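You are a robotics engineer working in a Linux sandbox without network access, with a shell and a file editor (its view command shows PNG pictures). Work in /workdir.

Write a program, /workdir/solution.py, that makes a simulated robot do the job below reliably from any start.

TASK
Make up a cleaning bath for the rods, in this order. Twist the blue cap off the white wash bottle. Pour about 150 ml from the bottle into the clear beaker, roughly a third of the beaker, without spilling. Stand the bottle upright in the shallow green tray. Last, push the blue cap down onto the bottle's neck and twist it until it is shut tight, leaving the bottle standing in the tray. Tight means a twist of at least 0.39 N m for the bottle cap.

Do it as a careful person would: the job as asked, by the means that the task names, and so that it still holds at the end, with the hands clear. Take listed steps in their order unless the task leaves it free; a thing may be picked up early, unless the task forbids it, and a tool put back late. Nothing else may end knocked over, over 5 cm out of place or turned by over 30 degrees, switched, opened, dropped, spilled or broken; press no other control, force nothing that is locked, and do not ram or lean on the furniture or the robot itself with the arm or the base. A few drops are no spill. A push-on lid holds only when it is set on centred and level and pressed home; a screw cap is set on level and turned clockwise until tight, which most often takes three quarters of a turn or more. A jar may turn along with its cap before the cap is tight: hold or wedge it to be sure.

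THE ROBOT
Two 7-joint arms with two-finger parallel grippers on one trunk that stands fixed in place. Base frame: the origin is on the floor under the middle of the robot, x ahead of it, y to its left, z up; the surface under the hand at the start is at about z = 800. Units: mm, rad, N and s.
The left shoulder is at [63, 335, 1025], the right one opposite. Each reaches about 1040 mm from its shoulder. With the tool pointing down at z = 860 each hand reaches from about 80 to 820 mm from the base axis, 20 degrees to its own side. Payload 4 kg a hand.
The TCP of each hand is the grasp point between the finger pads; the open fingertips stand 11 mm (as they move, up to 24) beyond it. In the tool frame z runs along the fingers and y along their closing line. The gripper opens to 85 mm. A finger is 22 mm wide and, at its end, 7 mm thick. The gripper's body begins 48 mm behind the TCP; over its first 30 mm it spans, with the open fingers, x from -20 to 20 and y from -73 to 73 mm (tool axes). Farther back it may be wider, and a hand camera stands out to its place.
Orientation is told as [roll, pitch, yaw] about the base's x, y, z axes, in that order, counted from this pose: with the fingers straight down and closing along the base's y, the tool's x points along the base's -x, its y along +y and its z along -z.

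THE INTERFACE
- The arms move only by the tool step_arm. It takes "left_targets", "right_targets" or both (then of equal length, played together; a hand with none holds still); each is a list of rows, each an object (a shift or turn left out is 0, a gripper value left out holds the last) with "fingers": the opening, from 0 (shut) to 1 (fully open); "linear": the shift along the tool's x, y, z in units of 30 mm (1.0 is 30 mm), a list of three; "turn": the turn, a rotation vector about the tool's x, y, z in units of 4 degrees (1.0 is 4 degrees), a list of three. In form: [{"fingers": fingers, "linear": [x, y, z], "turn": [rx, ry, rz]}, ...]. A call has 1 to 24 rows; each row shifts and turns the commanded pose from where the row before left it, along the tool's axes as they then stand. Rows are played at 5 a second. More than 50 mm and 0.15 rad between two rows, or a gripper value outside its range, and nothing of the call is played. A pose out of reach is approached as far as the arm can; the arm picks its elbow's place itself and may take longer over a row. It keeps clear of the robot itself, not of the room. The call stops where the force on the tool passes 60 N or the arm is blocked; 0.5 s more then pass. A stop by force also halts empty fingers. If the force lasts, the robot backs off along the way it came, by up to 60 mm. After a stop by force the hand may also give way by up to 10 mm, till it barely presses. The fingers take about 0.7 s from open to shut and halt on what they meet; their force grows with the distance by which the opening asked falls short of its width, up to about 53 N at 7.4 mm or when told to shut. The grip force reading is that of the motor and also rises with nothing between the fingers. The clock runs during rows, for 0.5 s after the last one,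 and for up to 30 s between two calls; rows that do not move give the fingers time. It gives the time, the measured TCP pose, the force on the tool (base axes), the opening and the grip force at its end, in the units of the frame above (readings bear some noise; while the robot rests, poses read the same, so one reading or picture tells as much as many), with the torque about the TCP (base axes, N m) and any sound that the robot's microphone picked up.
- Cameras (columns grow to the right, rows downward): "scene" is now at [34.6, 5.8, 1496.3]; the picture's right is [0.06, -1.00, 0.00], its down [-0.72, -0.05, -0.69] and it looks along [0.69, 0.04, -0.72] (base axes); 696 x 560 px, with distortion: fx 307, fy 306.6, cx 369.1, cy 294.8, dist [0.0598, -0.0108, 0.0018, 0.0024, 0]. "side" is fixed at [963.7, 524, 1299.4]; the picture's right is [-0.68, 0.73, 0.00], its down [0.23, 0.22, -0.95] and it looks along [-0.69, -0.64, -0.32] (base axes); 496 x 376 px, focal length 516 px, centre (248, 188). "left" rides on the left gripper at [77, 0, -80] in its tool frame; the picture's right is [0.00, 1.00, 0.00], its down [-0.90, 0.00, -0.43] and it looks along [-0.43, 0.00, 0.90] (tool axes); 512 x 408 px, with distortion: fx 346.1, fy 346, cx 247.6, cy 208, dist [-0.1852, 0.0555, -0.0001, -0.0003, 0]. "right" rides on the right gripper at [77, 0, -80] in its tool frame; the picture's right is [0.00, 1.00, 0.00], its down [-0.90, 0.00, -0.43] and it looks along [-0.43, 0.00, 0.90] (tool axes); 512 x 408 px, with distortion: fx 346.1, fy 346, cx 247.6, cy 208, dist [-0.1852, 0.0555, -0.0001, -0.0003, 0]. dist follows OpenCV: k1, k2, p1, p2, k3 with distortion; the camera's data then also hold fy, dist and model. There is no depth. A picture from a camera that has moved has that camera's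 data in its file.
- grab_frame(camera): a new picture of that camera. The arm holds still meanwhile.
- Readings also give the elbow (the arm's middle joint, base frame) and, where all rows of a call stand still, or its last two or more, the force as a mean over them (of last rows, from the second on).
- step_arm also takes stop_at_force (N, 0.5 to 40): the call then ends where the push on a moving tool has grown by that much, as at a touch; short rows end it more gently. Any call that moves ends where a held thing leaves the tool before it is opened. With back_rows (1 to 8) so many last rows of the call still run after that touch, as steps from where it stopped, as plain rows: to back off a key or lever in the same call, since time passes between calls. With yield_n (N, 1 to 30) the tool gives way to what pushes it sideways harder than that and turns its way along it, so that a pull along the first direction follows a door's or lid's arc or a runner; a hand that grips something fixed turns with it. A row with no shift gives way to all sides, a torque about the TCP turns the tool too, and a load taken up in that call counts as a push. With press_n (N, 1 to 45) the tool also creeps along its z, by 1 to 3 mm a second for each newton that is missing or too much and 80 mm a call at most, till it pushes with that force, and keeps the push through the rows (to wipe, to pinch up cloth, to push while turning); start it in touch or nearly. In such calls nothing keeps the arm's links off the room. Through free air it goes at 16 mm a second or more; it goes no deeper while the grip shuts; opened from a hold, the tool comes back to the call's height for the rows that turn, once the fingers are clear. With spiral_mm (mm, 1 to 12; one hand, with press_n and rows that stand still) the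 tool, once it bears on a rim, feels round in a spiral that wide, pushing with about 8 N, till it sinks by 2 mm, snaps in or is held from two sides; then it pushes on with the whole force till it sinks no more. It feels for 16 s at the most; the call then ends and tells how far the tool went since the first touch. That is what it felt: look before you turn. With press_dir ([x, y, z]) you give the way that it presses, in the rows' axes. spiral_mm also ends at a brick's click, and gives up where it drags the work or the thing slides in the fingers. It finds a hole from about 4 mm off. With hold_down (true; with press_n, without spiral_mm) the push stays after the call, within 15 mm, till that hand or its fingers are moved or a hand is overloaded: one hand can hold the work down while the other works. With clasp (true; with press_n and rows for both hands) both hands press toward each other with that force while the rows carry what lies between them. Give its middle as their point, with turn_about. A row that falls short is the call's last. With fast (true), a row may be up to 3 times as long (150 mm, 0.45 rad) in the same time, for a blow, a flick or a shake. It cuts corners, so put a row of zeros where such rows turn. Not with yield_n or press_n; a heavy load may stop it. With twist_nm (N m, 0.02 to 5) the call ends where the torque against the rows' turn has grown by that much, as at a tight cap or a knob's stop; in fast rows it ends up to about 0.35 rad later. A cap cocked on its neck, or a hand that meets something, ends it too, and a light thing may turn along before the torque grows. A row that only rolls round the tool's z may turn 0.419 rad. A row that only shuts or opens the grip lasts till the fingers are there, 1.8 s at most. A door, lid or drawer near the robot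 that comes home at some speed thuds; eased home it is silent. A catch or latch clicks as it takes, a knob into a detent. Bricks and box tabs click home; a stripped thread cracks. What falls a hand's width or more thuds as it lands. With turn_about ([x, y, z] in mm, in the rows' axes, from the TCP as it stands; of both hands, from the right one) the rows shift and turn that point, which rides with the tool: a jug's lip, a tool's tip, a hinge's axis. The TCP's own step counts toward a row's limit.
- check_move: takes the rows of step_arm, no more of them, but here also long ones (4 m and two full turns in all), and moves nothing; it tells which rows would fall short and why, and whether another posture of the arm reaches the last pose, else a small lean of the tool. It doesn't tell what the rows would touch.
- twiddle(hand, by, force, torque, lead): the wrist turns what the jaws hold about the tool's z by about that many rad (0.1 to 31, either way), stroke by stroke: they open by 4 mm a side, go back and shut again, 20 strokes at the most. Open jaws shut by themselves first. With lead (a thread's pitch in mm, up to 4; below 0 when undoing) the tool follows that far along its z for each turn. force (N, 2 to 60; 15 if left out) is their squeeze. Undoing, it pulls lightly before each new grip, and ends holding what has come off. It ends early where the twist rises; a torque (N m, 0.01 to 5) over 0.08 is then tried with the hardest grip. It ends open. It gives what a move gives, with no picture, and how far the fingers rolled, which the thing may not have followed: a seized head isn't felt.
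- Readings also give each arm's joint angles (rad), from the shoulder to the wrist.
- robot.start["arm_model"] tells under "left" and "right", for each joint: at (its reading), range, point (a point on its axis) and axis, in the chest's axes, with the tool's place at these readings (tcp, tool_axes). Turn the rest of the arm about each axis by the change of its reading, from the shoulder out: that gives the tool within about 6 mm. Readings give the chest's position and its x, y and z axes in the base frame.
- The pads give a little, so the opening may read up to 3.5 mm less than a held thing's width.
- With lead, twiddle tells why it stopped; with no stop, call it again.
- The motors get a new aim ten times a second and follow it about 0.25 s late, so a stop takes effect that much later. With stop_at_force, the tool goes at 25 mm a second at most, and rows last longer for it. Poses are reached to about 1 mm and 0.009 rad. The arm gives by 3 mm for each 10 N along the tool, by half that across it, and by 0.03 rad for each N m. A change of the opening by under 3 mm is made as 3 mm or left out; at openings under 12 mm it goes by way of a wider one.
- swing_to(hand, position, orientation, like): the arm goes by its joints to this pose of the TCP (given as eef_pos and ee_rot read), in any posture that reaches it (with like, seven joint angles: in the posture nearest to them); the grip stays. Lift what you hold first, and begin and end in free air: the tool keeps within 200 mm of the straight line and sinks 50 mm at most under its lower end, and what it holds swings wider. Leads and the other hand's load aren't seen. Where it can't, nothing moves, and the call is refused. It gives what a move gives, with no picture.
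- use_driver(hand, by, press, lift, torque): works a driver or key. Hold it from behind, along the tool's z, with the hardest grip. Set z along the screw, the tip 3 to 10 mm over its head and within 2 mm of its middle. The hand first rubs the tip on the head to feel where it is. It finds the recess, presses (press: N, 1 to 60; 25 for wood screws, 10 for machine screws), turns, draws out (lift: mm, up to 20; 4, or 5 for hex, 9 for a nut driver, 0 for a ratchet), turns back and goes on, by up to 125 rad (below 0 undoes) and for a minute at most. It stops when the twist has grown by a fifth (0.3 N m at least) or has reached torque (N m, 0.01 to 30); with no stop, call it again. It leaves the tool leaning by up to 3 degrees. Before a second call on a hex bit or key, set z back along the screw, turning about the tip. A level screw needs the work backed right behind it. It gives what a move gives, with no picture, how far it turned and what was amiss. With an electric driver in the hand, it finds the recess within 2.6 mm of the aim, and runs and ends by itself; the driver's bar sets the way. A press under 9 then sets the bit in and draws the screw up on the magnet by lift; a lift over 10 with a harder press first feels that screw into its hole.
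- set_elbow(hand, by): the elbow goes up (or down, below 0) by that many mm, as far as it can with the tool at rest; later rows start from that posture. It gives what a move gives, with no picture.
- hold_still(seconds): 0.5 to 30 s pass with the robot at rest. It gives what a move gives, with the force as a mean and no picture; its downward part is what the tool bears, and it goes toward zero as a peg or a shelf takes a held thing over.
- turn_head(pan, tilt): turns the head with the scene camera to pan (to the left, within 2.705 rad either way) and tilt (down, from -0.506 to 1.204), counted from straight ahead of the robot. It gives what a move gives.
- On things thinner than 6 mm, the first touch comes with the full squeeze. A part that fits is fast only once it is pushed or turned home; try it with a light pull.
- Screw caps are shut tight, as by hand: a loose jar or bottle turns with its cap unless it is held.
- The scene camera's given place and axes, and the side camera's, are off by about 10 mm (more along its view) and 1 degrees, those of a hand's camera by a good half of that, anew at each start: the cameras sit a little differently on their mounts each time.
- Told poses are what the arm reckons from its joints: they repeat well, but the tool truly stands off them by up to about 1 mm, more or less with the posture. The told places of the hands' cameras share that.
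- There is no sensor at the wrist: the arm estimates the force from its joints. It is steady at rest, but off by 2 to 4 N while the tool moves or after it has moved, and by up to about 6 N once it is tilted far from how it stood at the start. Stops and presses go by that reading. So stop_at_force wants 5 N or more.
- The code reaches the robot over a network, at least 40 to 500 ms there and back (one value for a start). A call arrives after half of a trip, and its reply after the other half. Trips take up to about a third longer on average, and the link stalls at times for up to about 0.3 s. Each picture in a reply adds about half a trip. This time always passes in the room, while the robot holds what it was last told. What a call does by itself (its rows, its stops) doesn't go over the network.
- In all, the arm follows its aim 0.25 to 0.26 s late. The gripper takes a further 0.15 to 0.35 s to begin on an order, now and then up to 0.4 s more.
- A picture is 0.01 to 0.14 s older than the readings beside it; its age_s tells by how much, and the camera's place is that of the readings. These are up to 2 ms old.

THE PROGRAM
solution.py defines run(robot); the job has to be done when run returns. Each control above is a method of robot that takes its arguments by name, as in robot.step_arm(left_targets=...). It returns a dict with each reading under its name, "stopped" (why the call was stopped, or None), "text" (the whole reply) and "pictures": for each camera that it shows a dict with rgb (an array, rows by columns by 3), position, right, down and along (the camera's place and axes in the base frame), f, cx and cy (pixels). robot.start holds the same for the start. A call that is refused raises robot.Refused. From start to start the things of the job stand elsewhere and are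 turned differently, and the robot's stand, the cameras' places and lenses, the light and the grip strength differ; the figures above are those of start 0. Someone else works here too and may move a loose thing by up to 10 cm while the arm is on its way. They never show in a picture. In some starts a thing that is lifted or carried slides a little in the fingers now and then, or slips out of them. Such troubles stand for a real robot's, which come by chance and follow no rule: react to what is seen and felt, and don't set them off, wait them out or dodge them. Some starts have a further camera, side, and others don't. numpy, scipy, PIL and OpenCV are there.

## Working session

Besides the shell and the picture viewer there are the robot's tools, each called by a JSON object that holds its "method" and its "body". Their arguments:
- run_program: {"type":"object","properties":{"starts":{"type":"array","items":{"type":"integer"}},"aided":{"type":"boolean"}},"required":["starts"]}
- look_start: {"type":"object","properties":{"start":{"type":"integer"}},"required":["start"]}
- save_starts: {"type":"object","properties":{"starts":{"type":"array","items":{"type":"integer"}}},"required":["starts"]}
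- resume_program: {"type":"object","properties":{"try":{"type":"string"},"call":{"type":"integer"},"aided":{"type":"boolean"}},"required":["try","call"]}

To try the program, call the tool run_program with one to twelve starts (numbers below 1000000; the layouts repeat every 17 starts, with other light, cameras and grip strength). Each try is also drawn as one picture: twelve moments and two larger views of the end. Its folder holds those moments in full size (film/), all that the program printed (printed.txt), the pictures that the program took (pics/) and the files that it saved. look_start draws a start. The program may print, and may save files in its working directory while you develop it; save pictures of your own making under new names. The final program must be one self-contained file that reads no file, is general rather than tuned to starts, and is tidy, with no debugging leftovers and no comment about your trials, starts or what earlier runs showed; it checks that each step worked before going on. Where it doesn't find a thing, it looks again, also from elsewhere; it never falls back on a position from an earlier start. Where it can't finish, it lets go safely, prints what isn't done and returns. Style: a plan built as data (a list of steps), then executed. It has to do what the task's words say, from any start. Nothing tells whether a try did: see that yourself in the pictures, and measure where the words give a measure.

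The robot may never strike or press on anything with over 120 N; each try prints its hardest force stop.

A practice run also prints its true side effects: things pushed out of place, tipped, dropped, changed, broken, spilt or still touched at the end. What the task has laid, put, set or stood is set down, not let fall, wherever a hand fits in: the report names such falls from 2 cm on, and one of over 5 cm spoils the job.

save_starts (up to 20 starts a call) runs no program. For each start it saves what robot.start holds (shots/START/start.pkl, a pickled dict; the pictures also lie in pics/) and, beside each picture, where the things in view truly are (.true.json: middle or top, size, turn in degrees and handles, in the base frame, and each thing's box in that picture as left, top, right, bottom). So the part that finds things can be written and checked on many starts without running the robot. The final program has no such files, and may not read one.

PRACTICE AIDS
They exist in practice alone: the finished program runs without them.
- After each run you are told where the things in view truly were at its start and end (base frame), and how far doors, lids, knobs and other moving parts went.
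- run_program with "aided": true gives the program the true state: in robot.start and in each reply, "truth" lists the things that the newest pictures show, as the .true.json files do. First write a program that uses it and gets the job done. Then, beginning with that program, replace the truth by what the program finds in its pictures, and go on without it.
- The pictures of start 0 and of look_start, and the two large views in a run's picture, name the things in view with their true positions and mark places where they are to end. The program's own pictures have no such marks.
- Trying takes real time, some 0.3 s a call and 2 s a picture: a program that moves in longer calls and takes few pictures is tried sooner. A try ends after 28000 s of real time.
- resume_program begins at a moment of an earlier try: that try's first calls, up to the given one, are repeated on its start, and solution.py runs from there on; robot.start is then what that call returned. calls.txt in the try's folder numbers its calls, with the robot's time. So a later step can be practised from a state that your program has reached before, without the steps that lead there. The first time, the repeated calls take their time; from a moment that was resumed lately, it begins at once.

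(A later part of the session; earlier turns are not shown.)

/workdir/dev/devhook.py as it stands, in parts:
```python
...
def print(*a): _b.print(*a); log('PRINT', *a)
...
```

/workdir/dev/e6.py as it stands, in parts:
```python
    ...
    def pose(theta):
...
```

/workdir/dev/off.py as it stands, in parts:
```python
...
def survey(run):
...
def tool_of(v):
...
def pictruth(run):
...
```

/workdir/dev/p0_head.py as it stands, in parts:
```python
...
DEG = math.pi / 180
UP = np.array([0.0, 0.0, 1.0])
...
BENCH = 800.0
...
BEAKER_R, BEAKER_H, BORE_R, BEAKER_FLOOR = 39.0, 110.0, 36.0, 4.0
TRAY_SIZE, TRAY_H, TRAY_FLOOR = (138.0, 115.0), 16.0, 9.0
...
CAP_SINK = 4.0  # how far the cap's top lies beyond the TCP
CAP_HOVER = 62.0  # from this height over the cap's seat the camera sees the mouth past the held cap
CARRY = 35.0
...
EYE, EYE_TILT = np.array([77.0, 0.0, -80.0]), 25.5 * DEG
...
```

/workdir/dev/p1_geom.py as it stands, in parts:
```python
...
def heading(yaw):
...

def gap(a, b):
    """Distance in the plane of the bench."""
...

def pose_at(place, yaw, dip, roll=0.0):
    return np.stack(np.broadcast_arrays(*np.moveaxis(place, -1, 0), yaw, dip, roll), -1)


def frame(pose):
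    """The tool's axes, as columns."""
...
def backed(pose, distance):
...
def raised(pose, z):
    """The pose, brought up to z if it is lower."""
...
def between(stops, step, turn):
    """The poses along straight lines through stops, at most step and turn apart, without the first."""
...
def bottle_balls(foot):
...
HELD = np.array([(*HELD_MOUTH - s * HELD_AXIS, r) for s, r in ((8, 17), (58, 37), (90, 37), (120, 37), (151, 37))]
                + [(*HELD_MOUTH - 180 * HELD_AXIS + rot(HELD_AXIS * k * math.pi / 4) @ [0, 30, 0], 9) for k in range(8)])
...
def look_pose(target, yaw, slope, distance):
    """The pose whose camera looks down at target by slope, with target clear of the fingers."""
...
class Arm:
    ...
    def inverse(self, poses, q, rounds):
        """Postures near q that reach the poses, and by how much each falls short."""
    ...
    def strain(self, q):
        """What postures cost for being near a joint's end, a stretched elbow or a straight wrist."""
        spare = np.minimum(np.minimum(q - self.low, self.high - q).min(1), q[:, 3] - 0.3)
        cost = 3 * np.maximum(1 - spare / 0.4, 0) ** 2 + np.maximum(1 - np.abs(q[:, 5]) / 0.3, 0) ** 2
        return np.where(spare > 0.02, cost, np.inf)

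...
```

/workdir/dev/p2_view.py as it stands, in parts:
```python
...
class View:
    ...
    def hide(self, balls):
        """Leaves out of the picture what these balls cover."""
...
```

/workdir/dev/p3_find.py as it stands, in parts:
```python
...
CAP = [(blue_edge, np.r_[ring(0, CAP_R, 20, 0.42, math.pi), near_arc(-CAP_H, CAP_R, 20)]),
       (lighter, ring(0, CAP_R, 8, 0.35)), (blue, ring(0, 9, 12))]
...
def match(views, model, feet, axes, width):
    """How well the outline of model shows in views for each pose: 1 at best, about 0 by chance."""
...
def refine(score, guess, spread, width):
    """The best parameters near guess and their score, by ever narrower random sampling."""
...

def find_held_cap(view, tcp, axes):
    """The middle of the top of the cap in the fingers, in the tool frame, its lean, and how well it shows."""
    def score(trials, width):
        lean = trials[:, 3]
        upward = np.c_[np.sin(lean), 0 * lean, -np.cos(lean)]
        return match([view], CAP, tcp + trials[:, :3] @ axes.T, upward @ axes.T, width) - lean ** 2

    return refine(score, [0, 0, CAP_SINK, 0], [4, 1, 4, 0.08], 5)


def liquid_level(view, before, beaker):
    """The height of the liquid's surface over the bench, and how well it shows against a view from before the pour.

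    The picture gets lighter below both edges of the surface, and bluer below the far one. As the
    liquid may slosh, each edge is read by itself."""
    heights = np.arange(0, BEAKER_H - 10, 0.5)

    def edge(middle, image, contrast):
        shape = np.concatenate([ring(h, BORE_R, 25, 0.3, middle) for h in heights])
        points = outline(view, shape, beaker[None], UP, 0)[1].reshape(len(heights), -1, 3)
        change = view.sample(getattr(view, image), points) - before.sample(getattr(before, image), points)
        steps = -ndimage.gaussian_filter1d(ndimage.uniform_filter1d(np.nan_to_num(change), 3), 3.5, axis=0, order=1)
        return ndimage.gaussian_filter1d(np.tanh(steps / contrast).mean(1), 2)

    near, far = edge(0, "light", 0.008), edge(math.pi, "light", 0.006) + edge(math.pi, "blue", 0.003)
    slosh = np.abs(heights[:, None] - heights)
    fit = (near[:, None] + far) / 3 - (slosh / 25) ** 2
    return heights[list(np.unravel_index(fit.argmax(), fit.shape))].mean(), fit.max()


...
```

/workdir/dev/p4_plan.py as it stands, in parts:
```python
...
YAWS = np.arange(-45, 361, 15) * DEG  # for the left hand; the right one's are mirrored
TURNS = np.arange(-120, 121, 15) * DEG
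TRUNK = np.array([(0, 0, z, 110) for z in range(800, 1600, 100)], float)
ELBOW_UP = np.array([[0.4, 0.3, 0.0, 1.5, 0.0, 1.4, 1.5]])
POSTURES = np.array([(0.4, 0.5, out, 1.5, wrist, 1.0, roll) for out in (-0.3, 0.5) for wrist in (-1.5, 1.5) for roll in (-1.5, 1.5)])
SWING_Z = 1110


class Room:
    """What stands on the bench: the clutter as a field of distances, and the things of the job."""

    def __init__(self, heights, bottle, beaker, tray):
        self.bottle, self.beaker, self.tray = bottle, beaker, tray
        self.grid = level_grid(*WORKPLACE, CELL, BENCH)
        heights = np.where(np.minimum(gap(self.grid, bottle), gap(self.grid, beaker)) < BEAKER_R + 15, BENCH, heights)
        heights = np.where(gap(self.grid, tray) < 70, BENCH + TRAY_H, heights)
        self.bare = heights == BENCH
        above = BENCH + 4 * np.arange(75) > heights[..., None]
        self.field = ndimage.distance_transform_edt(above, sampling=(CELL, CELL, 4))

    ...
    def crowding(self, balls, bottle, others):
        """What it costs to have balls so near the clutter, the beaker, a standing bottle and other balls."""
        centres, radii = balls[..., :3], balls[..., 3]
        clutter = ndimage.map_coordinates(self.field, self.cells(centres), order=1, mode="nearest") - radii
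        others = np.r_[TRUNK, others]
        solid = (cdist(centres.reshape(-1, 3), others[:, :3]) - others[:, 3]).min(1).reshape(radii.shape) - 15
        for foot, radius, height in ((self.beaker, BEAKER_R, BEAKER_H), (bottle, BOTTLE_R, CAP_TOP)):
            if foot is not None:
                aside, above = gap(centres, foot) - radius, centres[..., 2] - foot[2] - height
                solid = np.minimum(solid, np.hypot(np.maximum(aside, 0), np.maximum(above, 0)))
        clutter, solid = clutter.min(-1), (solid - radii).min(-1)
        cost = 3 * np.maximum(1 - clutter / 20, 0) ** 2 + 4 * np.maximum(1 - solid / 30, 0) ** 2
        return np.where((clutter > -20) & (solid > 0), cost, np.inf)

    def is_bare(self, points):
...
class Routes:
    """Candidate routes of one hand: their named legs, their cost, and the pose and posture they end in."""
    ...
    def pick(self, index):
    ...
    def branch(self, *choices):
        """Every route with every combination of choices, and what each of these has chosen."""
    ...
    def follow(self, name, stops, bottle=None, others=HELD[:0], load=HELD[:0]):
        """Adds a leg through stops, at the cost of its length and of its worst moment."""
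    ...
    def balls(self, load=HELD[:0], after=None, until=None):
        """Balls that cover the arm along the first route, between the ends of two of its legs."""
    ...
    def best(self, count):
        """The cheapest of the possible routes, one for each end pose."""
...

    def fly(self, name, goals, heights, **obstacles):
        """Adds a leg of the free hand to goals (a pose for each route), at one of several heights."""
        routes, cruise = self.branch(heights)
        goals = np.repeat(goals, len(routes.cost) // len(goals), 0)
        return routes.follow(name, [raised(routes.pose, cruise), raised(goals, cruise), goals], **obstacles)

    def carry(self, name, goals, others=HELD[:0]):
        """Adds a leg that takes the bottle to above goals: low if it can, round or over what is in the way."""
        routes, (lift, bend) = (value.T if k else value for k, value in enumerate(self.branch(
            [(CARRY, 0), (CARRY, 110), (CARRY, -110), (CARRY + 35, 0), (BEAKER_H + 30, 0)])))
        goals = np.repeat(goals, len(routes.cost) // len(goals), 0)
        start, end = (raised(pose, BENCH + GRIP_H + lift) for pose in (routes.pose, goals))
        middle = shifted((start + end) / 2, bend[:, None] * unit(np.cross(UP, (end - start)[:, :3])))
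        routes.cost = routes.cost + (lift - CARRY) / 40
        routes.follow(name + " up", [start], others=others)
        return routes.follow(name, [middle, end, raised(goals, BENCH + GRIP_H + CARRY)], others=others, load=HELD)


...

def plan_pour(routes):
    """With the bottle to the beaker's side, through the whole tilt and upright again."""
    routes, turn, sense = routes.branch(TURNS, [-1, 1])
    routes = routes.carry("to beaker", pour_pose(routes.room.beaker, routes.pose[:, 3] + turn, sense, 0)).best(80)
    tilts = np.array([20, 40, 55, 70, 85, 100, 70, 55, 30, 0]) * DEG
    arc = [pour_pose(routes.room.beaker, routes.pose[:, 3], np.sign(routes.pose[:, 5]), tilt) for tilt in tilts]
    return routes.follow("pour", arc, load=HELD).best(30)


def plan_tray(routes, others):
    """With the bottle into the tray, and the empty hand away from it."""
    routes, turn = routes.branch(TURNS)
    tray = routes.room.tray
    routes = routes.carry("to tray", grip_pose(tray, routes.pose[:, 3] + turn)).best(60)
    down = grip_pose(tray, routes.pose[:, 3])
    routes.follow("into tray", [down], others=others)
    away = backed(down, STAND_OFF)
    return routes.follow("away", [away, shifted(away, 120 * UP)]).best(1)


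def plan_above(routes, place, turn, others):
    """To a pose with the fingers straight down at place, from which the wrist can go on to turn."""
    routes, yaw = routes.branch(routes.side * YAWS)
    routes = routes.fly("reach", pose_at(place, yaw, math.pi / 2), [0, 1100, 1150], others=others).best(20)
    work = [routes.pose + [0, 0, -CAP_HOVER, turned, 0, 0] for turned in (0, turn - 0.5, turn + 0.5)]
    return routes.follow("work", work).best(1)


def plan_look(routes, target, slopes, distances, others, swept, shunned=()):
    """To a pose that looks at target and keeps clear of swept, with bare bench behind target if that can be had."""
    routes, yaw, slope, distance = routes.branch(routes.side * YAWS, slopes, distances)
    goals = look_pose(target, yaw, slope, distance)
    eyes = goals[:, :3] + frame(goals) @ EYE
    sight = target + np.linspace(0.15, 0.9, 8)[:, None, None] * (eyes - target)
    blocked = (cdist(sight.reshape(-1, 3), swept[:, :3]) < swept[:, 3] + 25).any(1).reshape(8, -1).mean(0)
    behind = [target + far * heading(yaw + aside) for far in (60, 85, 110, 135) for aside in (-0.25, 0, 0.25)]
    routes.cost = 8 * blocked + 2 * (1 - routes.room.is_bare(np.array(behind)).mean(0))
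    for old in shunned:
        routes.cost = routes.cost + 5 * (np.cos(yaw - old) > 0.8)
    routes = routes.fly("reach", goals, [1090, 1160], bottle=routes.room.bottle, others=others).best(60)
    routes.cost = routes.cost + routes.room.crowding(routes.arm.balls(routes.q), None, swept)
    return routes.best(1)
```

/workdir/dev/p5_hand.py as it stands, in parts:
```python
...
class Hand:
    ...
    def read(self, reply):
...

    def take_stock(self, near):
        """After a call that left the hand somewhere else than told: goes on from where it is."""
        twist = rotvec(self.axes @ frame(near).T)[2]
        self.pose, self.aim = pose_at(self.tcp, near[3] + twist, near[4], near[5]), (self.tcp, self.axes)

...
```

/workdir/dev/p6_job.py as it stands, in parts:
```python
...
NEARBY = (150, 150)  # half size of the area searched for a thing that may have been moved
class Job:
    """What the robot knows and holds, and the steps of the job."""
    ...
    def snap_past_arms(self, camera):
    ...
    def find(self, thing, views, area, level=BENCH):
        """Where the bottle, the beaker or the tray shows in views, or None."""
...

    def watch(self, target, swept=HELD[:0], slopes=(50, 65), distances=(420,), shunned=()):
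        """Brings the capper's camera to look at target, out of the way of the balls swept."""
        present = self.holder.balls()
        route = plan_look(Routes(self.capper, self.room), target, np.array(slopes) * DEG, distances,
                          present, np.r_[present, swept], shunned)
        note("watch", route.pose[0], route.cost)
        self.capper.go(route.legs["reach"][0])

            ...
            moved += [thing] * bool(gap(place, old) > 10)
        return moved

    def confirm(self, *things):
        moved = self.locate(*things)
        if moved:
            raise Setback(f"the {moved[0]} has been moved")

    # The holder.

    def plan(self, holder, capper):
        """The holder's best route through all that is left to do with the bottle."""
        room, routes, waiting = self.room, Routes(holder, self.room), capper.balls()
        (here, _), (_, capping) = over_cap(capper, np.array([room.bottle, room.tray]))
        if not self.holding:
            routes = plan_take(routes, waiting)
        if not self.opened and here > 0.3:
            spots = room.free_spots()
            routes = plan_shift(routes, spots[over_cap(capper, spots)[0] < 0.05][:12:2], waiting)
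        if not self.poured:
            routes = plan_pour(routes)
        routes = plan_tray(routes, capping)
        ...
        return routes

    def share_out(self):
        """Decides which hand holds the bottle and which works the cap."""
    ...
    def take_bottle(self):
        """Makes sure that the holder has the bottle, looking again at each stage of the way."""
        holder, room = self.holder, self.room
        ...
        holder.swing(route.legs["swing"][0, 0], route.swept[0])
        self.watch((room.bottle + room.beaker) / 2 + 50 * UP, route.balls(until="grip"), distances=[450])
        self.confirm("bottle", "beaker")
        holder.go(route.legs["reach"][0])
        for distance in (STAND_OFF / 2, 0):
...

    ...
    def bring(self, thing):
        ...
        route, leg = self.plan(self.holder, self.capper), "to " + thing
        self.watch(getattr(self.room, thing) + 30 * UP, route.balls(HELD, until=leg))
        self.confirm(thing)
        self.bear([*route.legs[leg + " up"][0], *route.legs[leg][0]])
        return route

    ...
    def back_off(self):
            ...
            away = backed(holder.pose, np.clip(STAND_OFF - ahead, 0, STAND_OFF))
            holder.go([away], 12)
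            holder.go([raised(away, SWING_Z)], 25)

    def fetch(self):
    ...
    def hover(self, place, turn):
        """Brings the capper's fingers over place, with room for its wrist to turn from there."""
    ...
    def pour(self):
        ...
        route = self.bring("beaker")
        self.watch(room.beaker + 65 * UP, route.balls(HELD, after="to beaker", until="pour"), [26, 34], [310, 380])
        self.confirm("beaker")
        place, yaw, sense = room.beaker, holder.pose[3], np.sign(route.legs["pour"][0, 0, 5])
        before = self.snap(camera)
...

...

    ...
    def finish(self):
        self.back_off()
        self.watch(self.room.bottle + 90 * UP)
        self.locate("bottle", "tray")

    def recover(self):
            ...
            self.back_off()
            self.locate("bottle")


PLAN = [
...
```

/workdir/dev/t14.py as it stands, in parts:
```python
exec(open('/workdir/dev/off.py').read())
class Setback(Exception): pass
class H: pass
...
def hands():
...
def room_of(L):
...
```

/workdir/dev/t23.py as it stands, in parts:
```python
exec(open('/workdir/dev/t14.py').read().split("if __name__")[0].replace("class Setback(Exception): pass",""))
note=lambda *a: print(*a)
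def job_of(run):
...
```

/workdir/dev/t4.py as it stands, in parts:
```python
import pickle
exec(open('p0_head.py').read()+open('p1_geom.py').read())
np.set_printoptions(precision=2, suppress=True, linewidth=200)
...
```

View /workdir/pics/m.png

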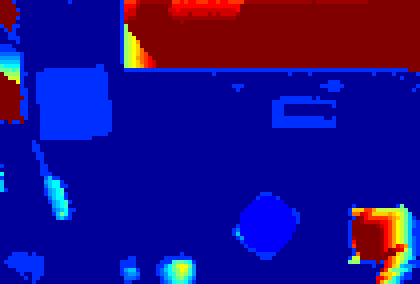

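```bash
cd /workdir/dev && cat > t24.py <<'EOF'
exec(open('/workdir/dev/t23.py').read().split("if __name__=='__main__':\n    job")[0])
job=job_of('011_start23'); room=job.room; l,r=job.hands
l.q=np.array([1.3, 0.05, 0.85, 1.68, -0.5, 1.24, -1.91]); l.pose=np.array([352.4,22.2,1126,270*DEG,62.5*DEG,0]); r.q=np.array([-0.17, 0.8, -0.06, 1.9, -0.79, 1.4, -0.39])
room.bottle=np.array([352,-143,809.]); oth=r.balls()[13:]
for yaw in (270,210):
  q=l.q[None]; P0=pose_at(room.bottle+253*UP,yaw*DEG,math.pi/2)
  for P in between([l.pose,P0,P0+[0,0,-62,0,0,0],P0+[0,0,-62,-3.6,0,0]],45,0.4):
    q,short=l.arm.inverse(P[None],q,2); B=l.arm.balls(q)
    print(P[:3].round(),(P[3:5]/DEG).round(),short.round(),l.arm.strain(q).round(1),room.crowding(B,None,oth).round(1),room.crowding(B,None,HELD[:0]).round(1),q[0])
EOF
python3 t24.py | head -18
```

```text
[ 352.  -19. 1110.] [270.  69.] [0.] [0.] [0.] [0.] [ 1.34  0.18  0.81  1.56 -0.46  1.28 -2.03]
[ 352.  -60. 1094.] [270.  76.] [0.] [0.] [0.] [0.] [ 1.37  0.33  0.79  1.41 -0.44  1.36 -2.13]
[ 352. -102. 1078.] [270.  83.] [0.] [0.] [inf] [inf] [ 1.38  0.49  0.78  1.22 -0.43  1.48 -2.22]
[ 352. -143. 1062.] [270.  90.] [0.] [0.] [inf] [inf] [ 1.35  0.67  0.76  0.97 -0.44  1.64 -2.31]
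[ 352. -143. 1031.] [270.  90.] [0.] [0.] [inf] [inf] [ 1.37  0.68  0.76  1.06 -0.45  1.55 -2.3 ]
[ 352. -143. 1000.] [270.  90.] [0.] [0.] [inf] [inf] [ 1.38  0.69  0.75  1.14 -0.45  1.46 -2.28]
[ 352. -143. 1000.] [247.  90.] [0.] [0.] [inf] [inf] [ 1.34  0.67  0.66  1.14 -0.4   1.45 -1.92]
[ 352. -143. 1000.] [224.  90.] [0.] [0.] [inf] [inf] [ 1.3   0.66  0.57  1.14 -0.34  1.43 -1.55]
[ 352. -143. 1000.] [201.  90.] [0.] [0.] [inf] [inf] [ 1.26  0.65  0.48  1.14 -0.28  1.42 -1.19]
[ 352. -143. 1000.] [178.  90.] [0.] [0.] [2.] [2.] [ 1.21  0.64  0.38  1.14 -0.23  1.41 -0.83]
[ 352. -143. 1000.] [155.  90.] [0.] [0.] [0.4] [0.4] [ 1.16  0.63  0.29  1.13 -0.17  1.4  -0.47]
[ 352. -143. 1000.] [132.  90.] [0.] [0.] [0.] [0.] [ 1.12  0.63  0.2   1.13 -0.12  1.4  -0.11]
[ 352. -143. 1000.] [110.  90.] [0.] [0.] [0.] [0.] [ 1.07  0.62  0.11  1.13 -0.06  1.39  0.26]
[ 352. -143. 1000.] [87. 90.] [0.] [0.] [0.] [0.] [ 1.02  0.63  0.02  1.12 -0.01  1.39  0.62]
[ 352. -143. 1000.] [64. 90.] [0.] [0.] [0.] [0.] [ 0.98  0.63 -0.07  1.12  0.04  1.39  0.98]
[ 352.  -19. 1110.] [255.  69.] [0.] [0.] [0.] [0.] [ 1.29  0.26  0.85  1.49 -0.56  1.42 -1.7 ]
[ 352.  -60. 1094.] [240.  76.] [0.] [0.] [0.1] [0.1] [ 1.27  0.42  0.79  1.3  -0.53  1.54 -1.56]
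[ 352. -102. 1078.] [225.  83.] [0.] [0.] [inf] [inf] [ 1.28  0.55  0.73  1.12 -0.47  1.61 -1.43]
```

```bash
cd /workdir/dev && cat > t25.py <<'EOF'
exec(open('/workdir/dev/off.py').read())
def fhc(view,tcp,axes,w,pen):
    def score(trials, width):
        lean = trials[:, 3]
        upward = np.c_[np.sin(lean), 0 * lean, -np.cos(lean)]
        return match([view], CAP, tcp + trials[:, :3] @ axes.T, upward @ axes.T, width) - lean ** 2 - (((trials[:,:3]-[0,0,CAP_SINK])/[pen,8,pen])**2).sum(1)
    return refine(score, [0, 0, CAP_SINK, 0], [3, 0.7, 3, 0.05], w)
for run in sys.argv[1:]:
    V,_=survey(run); T=pictruth(run); last=None
    for i,(v,t) in enumerate(zip(V,T)):
        if v.camera=='scene' or 'cap' not in t: continue
        tcp,ax=tool_of(v); tr=ax.T@(t['cap'][0]-tcp)-[0,0,8]
        if np.linalg.norm(tr)<12 and (last is None or np.linalg.norm(tcp-last)>5):
            last=tcp; print(run,i+1,tr.round(1),*[f'| {c[:3].round(1)} {c[3]:.2f} {q:.2f}' for c,q in (fhc(v,tcp,ax,5,30),fhc(v,tcp,ax,2.5,30))])
EOF
python3 t25.py 011_start35 011_start22 011_start23
```

```text
011_start35 17 [1.9 0.3 3.8] | [-1.1  0.1  5.9] 0.01 0.85 | [-1.1  0.1  5.9] 0.01 0.85
011_start35 18 [1.2 0.2 4.2] | [-1.5  0.2  6.3] -0.02 0.82 | [-1.5  0.2  6.3] -0.02 0.82
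011_start35 20 [1.4 1.  4.4] | [-1.4  0.   6.3] -0.02 0.87 | [-1.6  0.1  6.6] -0.02 0.87
011_start35 22 [1.4 0.8 3.7] | [-1.6  0.1  6.4] -0.03 0.80 | [-1.6  0.1  6.4] -0.03 0.80
011_start35 28 [1.  1.1 3.9] | [-1.5  0.2  6.3] -0.03 0.80 | [-1.5  0.2  6.3] -0.03 0.80
011_start22 16 [ 0.5 -0.5  3.7] | [-1.5  0.5  5.1] 0.01 0.87 | [-1.3  0.6  5.2] 0.01 0.88
011_start22 17 [ 1.2 -0.4  4.3] | [-1.7  0.4  5.8] -0.01 0.80 | [-1.7  0.4  5.9] -0.01 0.80
011_start22 19 [ 1.4 -0.3  3.9] | [-2.5  0.4  7.1] -0.01 0.87 | [-2.6  0.4  7.1] -0.01 0.87
011_start22 38 [ 0.9 -0.2  3.8] | [-1.7  0.4  5.9] -0.01 0.78 | [-1.9  0.6  6.1] -0.01 0.80
011_start22 43 [1.2 0.8 3.9] | [-1.6  0.4  6.1] -0.00 0.81 | [-1.6  0.4  6.1] -0.00 0.81
011_start23 17 [-0.6  0.5  4.5] | [-1.4  0.4  5.5] -0.00 0.82 | [-1.5  0.5  6. ] -0.00 0.83
011_start23 18 [-0.9  0.6  4.6] | [-1.8  0.2  6.8] -0.00 0.84 | [-1.8  0.2  6.8] -0.00 0.84
011_start23 20 [-0.   0.5  4.7] | [-2.   0.5  6.6] -0.02 0.84 | [-2.   0.5  6.6] -0.02 0.84
011_start23 38 [0.2 0.9 4.3] | [-1.9  0.6  6.8] -0.01 0.83 | [-1.9  0.6  6.8] -0.01 0.83
```

```bash
cd /workdir/dev && python3 - <<'EOF'
s=open('p3_find.py').read()
a=s.index('def find_held_cap'); b=s.index('def liquid_level')
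s=s[:a]+'''def find_held_cap(view, tcp, axes):
    """The cap in the fingers: the middle of its top in the tool frame and its lean, and how well it shows."""
    usual = np.array([0, 0, CAP_SINK, 0])

    def score(trials, width):
        upward = np.c_[np.sin(trials[:, 3]), 0 * trials[:, 3], -np.cos(trials[:, 3])]
        unusual = (((trials - usual) / [35, 8, 35, 1]) ** 2).sum(1)
        return match([view], CAP, tcp + trials[:, :3] @ axes.T, upward @ axes.T, width) - unusual

    return refine(score, usual, [3, 0.7, 3, 0.05], 4)


'''+s[b:]
open('p3_find.py','w').write(s)

s=open('p4_plan.py').read()
s=s.replace("(0, 0, z, 110) for z","(0, 0, z, 75) for z")
s=s.replace('''        others = np.r_[TRUNK, others]
        solid = (cdist(centres.reshape(-1, 3), others[:, :3]) - others[:, 3]).min(1).reshape(radii.shape) - 15
''','''        solid = clearance(centres, np.r_[TRUNK, others])
''')
s=s.replace('''        cost = 3 * np.maximum(1 - clutter / 20, 0) ** 2 + 4 * np.maximum(1 - solid / 30, 0) ** 2
        return np.where((clutter > -20) & (solid > 0), cost, np.inf)
''','''        return np.where((clutter > -20) & (solid > 0), 3 * shortfall(clutter, 20) + 4 * shortfall(solid, 35), np.inf)
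''')
s=s.replace('''        routes, (lift, bend) = (value.T if k else value for k, value in enumerate(self.branch(
            [(CARRY, 0), (CARRY, 110), (CARRY, -110), (CARRY + 35, 0), (BEAKER_H + 30, 0)])))
''','''        routes, way = self.branch([(CARRY, 0), (CARRY, 110), (CARRY, -110), (CARRY + 35, 0), (BEAKER_H + 30, 0)])
        lift, bend = way.T
''')
s=s.replace('''def plan_pour(routes):
    """With the bottle to the beaker's side, through the whole tilt and upright again."""''','''def plan_pour(routes, looks):
    """With the bottle to the beaker's side, through the whole tilt and upright again, in sight of one of looks."""''')
s=s.replace('''    return routes.follow("pour", arc, load=HELD).best(30)
''','''    routes = routes.follow("pour", arc, load=HELD).best(30)
    for i in range(len(routes.cost)):
        swept = routes.pick([i]).balls(HELD, after="to beaker")
        routes.cost[i] += (looks.cost + hindrance(looks, routes.room.beaker, swept)).min()
    return routes.best(30)
''')
a=s.index('def plan_above')
s=s[:a]+'''def plan_above(routes, place, turn, others):
    """To a pose with the fingers straight down at place, from which they can go down and turn."""
    routes, yaw = routes.branch(routes.side * YAWS)
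    routes = routes.fly("reach", pose_at(place, yaw, math.pi / 2), [0, 1100, 1150], others).best(20)
    work = [routes.pose + [0, 0, -CAP_HOVER, turned, 0, 0] for turned in (0, turn - 0.5, turn + 0.5)]
    return routes.follow("work", work).best(1)


def plan_looks(routes, foot, views, others):
    """To poses that look at what stands at foot; those with bare bench behind it cost less."""
    routes, yaw, view = routes.branch(routes.side * YAWS, views)
    behind = [foot + far * heading(yaw + aside) for far in (60, 85, 110, 135) for aside in (-0.25, 0, 0.25)]
    routes.cost = 2 * (1 - routes.room.is_bare(np.array(behind)).mean(0))
    return routes.fly("reach", look_pose(foot + 60 * UP, yaw, *view.T), [1090, 1160], others).best(50)


def hindrance(looks, foot, swept):
    """What it costs the routes of plan_looks that the balls swept are near the arm or in the line of sight."""
    balls, target = looks.arm.balls(looks.q, IN_FINGERS), foot + 35 * UP
    eyes = looks.pose[:, :3] + frame(looks.pose) @ EYE
    sight = clearance(target + np.linspace(0.15, 0.9, 10)[:, None, None] * (eyes - target), swept).min(0)
    room = (clearance(balls[..., :3], swept) - balls[..., 3]).min(1)
    return np.where(room > 5, 4 * shortfall(room, 45) + 8 * shortfall(np.maximum(sight, -10), 40), np.inf)


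'''
s=s.replace('''    def fly(self, name, goals, heights, **obstacles):
        """Adds a leg of the free hand to goals (a pose for each route), at one of several heights."""''','''    def fly(self, name, goals, heights, others):
        """Adds a leg of the capper to goals (a pose for each route), at one of several heights."""''')
s=s.replace('''        return routes.follow(name, [raised(routes.pose, cruise), raised(goals, cruise), goals], **obstacles)''','''        stops = [raised(routes.pose, cruise), raised(goals, cruise), goals]
        return routes.follow(name, stops, self.room.bottle, others, IN_FINGERS)''')
s=s.replace('''SWING_Z = 1110
''','''SWING_Z = 1110
IN_FINGERS = np.array([[0.0, 0, 10, 26]])  # a ball that covers the held cap
FROM_ABOVE = [(slope * DEG, 420) for slope in (45, 65)]  # slopes and distances to look from
FROM_ASIDE = [(slope * DEG, distance) for slope in (26, 34) for distance in (310, 380)]


def clearance(points, balls):
    """How far each point is from the nearest of balls."""
    return (cdist(points.reshape(-1, 3), balls[:, :3]) - balls[:, 3]).min(1).reshape(points.shape[:-1])
''')
open('p4_plan.py','w').write(s)

s=open('p1_geom.py').read()
s=s.replace('''def pose_at(''','''def shortfall(value, wanted):
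    """0 where value is as large as wanted, 1 where it is 0."""
    return np.maximum(1 - value / wanted, 0) ** 2


def pose_at(''',1)
s=s.replace('''        cost = 3 * np.maximum(1 - spare / 0.4, 0) ** 2 + np.maximum(1 - np.abs(q[:, 5]) / 0.3, 0) ** 2
        return np.where(spare > 0.02, cost, np.inf)''','''        return np.where(spare > 0.02, 3 * shortfall(spare, 0.4) + shortfall(np.abs(q[:, 5]), 0.3), np.inf)''')
open('p1_geom.py','w').write(s)

s=open('p5_hand.py').read()
s=s.replace('''    def take_stock(''','''    def sweep(self, stops):
        """Balls that cover the arm on a short way through stops."""
        poses = np.array([self.pose, *between([self.pose, *stops], 50, 0.3)])
        return self.arm.balls(self.arm.inverse(poses, np.tile(self.q, (len(poses), 1)), 8)[0]).reshape(-1, 4)

    def take_stock(''',1)
open('p5_hand.py','w').write(s)

s=open('p6_job.py').read()
a=s.index('    def watch('); b=s.index('    # The holder.')
s=s[:a]+'''    def watch(self, foot, swept=HELD[:0], views=FROM_ABOVE, shunned=()):
        """Brings the capper's camera to look at what stands at foot, out of the way of the balls swept."""
        present = self.holder.balls()
        looks = plan_looks(Routes(self.capper, self.room), foot, views, present)
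        looks.cost += hindrance(looks, foot, np.r_[present, swept])
        for yaw in shunned:
            looks.cost += 4 * (np.cos(looks.pose[:, 3] - yaw) > 0.9)
        look = looks.best(1)
        note("watch", look.pose[0], look.cost)
        self.capper.go(look.legs["reach"][0])

    def locate(self, thing, *args):
        """Finds a thing again, if need be from several sides, and tells whether it has been moved.

        A new place counts only once a second look has borne it out."""
        room, views, shunned = self.room, [], []
        old = last = getattr(room, thing)
        for _ in range(5):
            self.watch(last, *args, shunned=shunned)
            shunned.append(self.capper.pose[3])
            views = views[:-1] + [self.snap_past_arms(camera) for camera in (self.capper.name, "scene")]
            if thing != "bottle":
                views = [view.hide(bottle_balls(room.bottle + self.lift() * UP)) for view in views]
            place = self.find(thing, views, (old, NEARBY), old[2])
            if place is not None and gap(place, last) < 10:
                setattr(room, thing, place)
                return gap(place, old) > 10
            last = last if place is None else place
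        raise Setback(f"the {thing} was not found again")

    def confirm(self, thing, *args):
        if self.locate(thing, *args):
            raise Setback(f"the {thing} has been moved")

'''+s[b:]
s=s.replace("routes = plan_pour(routes)","routes = plan_pour(routes, plan_looks(Routes(capper, room), room.beaker, FROM_ASIDE, HELD[:0]))")
s=s.replace('''        self.watch((room.bottle + room.beaker) / 2 + 50 * UP, route.balls(until="grip"), distances=[450])
        self.confirm("bottle", "beaker")
''','''        for thing in ("beaker", "bottle"):
            self.confirm(thing, route.balls(until="grip"))
''')
s=s.replace('''        self.watch(getattr(self.room, thing) + 30 * UP, route.balls(HELD, until=leg))
        self.confirm(thing)
''','''        self.confirm(thing, route.balls(HELD, until=leg))
''')
s=s.replace('''        self.watch(room.beaker + 65 * UP, route.balls(HELD, after="to beaker", until="pour"), [26, 34], [310, 380])
        self.confirm("beaker")
''','''        self.confirm("beaker", route.balls(HELD, after="to beaker", until="pour"), FROM_ASIDE)
''')
s=s.replace('''            holder.go([away], 12)
            holder.go([raised(away, SWING_Z)], 25)
''','''            self.watch(self.room.bottle, holder.sweep([away, raised(away, SWING_Z)]))
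            holder.go([away], 12)
            holder.go([raised(away, SWING_Z)], 25)
''')
s=s.replace('''        self.watch(self.room.bottle + 90 * UP)
        self.locate("bottle", "tray")
''','''        self.locate("bottle")
        self.locate("tray")
''')
open('p6_job.py','w').write(s)
EOF
cat > t26.py <<'EOF'
# dry run of the whole plan on kinematics only
exec(open('/workdir/dev/t14.py').read().split("if __name__")[0].replace("class Setback(Exception): pass",""))
LOG=[]
def note(*a): LOG.append(a)
def dry(room,verbose=False):
    class R: start=S
    job=Job(R); job.room=room; out=[]
    for h,g in zip(job.hands,hands().values()): h.q,h.pose=g.q,g.pose
    def go(h,stops):
        for P in between([h.pose,*stops],40,0.2): h.q=h.arm.inverse(P[None],h.q[None],3)[0][0]
        h.pose=stops[-1]
    for h in job.hands: h.go=lambda stops,*a,h=h: go(h,stops)
    def watch(*a): job.watch(*a); out.append(f'w{LOG[-1][2][0]:.0f}')
    def carry(r,leg):
        go(H,[*r.legs[leg+' up'][0],*r.legs[leg][0]]); room.bottle=np.r_[H.pose[:2],800]; out.append(f'{leg}:{H.pose[3]/DEG%360:.0f}' + (f"^{r.legs[leg][0,:,2].max()-895:.0f}" if r.legs[leg][0,:,2].max()>935 else ''))
    try:
        job.share_out(); H,C=job.holder,job.capper; r=job.plan(H,C); out.append(f'{H.name} {r.cost[0]:.1f}')
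        H.pose,H.q=r.legs['swing'][0,0],r.swept[0][0]
        watch(room.beaker,r.balls(until='grip')); watch(room.bottle,r.balls(until='grip'))
        go(H,[*r.legs['reach'][0],*r.legs['grip'][0]]); job.holding=True
        r=job.plan(H,C)
        if 'shift' in r.legs: carry(r,'shift'); go(H,r.legs['stand'][0])
        job.hover(room.bottle+253*UP,0); out.append('uncap'); job.opened=True
        r=job.plan(H,C); watch(room.beaker,r.balls(HELD,until='to beaker')); carry(r,'to beaker')
        watch(room.beaker,r.balls(HELD,after='to beaker',until='pour'),FROM_ASIDE); job.poured=True
        r=job.plan(H,C); watch(room.tray,r.balls(HELD,until='to tray')); carry(r,'to tray'); watch(room.tray); go(H,r.legs['into tray'][0]); room.bottle=room.tray.copy()
        job.hover(room.bottle+253*UP,-math.pi); out.append('recap'); go(C,[C.pose-[0,0,0,math.pi,0,0]])
        away=backed(H.pose,75); watch(room.bottle,H.sweep([away,raised(away,SWING_Z)])); go(H,[away,raised(away,SWING_Z)]); watch(room.bottle); watch(room.tray)
    except Setback as e: out.append('FAIL')
    return ' '.join(out)
if __name__=='__main__':
    for L in map(int,sys.argv[1:]):
        t=time.time(); print(L,dry(room_of(L)),round(time.time()-t),flush=True)
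EOF
(python3 t26.py 0 1 2 3 4 5 6 7 8 > /tmp/a.txt 2>&1 & python3 t26.py 9 10 11 12 13 14 15 16 > /tmp/b.txt 2>&1; wait); cat /tmp/a.txt /tmp/b.txt
```

```text
0 left 4.9 w0 w0 shift:270 uncap w1 to beaker:270 w0 w6 to tray:240^70 w0 recap w1 w0 w0 15
1 left 5.9 FAIL 10
2 right 6.1 w0 w1 shift:120 uncap w1 to beaker:120 w0 w6 to tray:135^70 w1 recap w2 w0 w0 10
3 left 6.6 FAIL 7
4 left 5.3 w0 w0 shift:285 uncap w14 to beaker:270 w0 w6 to tray:225 w0 recap w1 w0 w0 12
5 left 4.9 FAIL 6
6 left 5.3 w0 w0 uncap w0 to beaker:240 w0 w6 to tray:210 w1 recap w1 w1 w1 7
7 right 6.8 w0 w0 shift:75 uncap w0 to beaker:90 w0 w6 to tray:135 w0 recap w2 w1 w1 8
8 right 5.1 w0 w0 uncap w0 to beaker:105 w0 w6 to tray:105^70 w1 recap w1 w1 w1 6
9 right 4.7 w0 w0 uncap w0 to beaker:120 w0 w6 to tray:120^70 w0 recap w1 w0 w0 11
10 left 5.5 w0 w0 uncap w1 to beaker:255 w2 w7 to tray:240^70 w1 recap w1 w0 w0 8
11 left 5.2 w1 w0 shift:255 uncap w1 to beaker:270 w0 w6 to tray:255 w0 recap w1 w0 w0 10
12 left 5.4 FAIL 7
13 left 5.5 FAIL 6
14 left 4.9 w0 w0 uncap w0 to beaker:255 w0 w6 to tray:225^70 w1 recap w1 w0 w0 8
15 left 6.8 w0 w0 uncap w1 to beaker:270 w0 w6 to tray:255 w0 recap w1 w1 w1 7
16 left 6.8 FAIL 8
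```

```bash
cd /workdir/dev && python3 - <<'EOF'
s=open('p4_plan.py').read()
a=s.index('def hindrance')
s=s[:a]+'''def hindrance(looks, foot, swept, screen):
    """What it costs the routes of plan_looks that the balls swept are near the arm, and screen in the line of sight."""
    balls, target = looks.arm.balls(looks.q, IN_FINGERS), foot + 35 * UP
    eyes = looks.pose[:, :3] + frame(looks.pose) @ EYE
    sight = clearance(target + np.linspace(0.15, 0.9, 10)[:, None, None] * (eyes - target), screen).min(0)
    room = (clearance(balls[..., :3], swept) - balls[..., 3]).min(1)
    return np.where(room > 5, 4 * shortfall(room, 45) + 8 * shortfall(np.maximum(sight, -10), 40), np.inf)


'''
s=s.replace("routes.room.beaker, swept))","routes.room.beaker, swept, swept))")
s=s.replace("(lift - CARRY) / 40","(lift - CARRY) / 20")
s=s.replace("[(slope * DEG, 420) for slope in (45, 65)]","[(slope * DEG, distance) for slope, distance in ((65, 420), (45, 420), (40, 560))]")
s=s.replace("np.where(gap(self.grid, tray) < 70, BENCH + TRAY_H, heights)","np.where(gap(self.grid, tray) < 90, np.minimum(heights, BENCH + TRAY_H), heights)")
open('p4_plan.py','w').write(s)
s=open('p6_job.py').read()
s=s.replace("hindrance(looks, foot, np.r_[present, swept])","hindrance(looks, foot, np.r_[present, swept], swept if views is FROM_ASIDE else present)")
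s=s.replace('''        for thing in ("beaker", "bottle"):
            self.confirm(thing, route.balls(until="grip"))
''','''        self.confirm("bottle", route.balls(until="grip"))
''')
open('p6_job.py','w').write(s)
EOF
sed -i "s/watch(room.beaker,r.balls(until='grip')); //" t26.py
(python3 t26.py 0 1 2 3 4 5 6 7 8 > /tmp/a.txt 2>&1 & python3 t26.py 9 10 11 12 13 14 15 16 > /tmp/b.txt 2>&1; wait); cat /tmp/a.txt /tmp/b.txt
```

```text
0 left 4.3 w0 shift:270 uncap w1 to beaker:270 w0 w1 to tray:240 w1 recap w1 w0 w0 14
1 left 4.8 w1 shift:0 uncap w1 to beaker:30 w0 w1 to tray:45 w4 FAIL 10
2 right 5.6 w0 shift:105 uncap w1 to beaker:120 w0 w1 to tray:135 w1 recap w1 w0 w0 10
3 left 6.1 w2 shift:315 uncap w1 to beaker:300 w0 w1 to tray:285 w0 recap w1 w0 w0 9
4 left 5.0 w0 shift:285 uncap w1 to beaker:270 w0 w1 to tray:240 w0 recap w1 w0 w0 10
5 left 4.2 w0 uncap w0 to beaker:270 w0 w1 to tray:270 w1 recap w1 w1 w1 10
6 left 4.9 w0 uncap w0 to beaker:255 w0 w1 to tray:210 w1 recap w2 w1 w1 9
7 right 6.7 w0 shift:75 uncap w0 to beaker:90 w0 w0 to tray:135 w0 recap w1 w0 w0 11
8 right 4.1 w0 uncap w0 to beaker:105 w0 w1 to tray:105 w0 recap w1 w1 w1 8
9 right 4.1 w0 uncap w0 to beaker:120 w0 w1 to tray:120 w0 recap w1 w0 w0 7
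10 left 5.0 w0 uncap w0 to beaker:255 w1 w1 to tray:240 w1 recap w1 w0 w0 7
11 left 4.7 w0 shift:255 uncap w1 to beaker:270 w0 w1 to tray:270 w1 recap w1 w1 w1 11
12 left 4.8 w0 uncap w4 to beaker:300 w0 w1 to tray:255 w0 recap w1 w0 w0 9
13 left 4.6 w0 uncap w1 to beaker:270 w1 w1 to tray:255 w0 recap w1 w0 w0 9
14 left 4.3 w0 uncap w0 to beaker:255 w0 w1 to tray:225 w1 recap w1 w0 w0 8
15 left 6.2 w0 uncap w1 to beaker:270 w0 w1 to tray:255 w1 recap w1 w1 w1 10
16 left 6.8 w2 shift:30 uncap w0 to beaker:75 w0 w1 to tray:330 w2 recap w5 w3 w3 13
```

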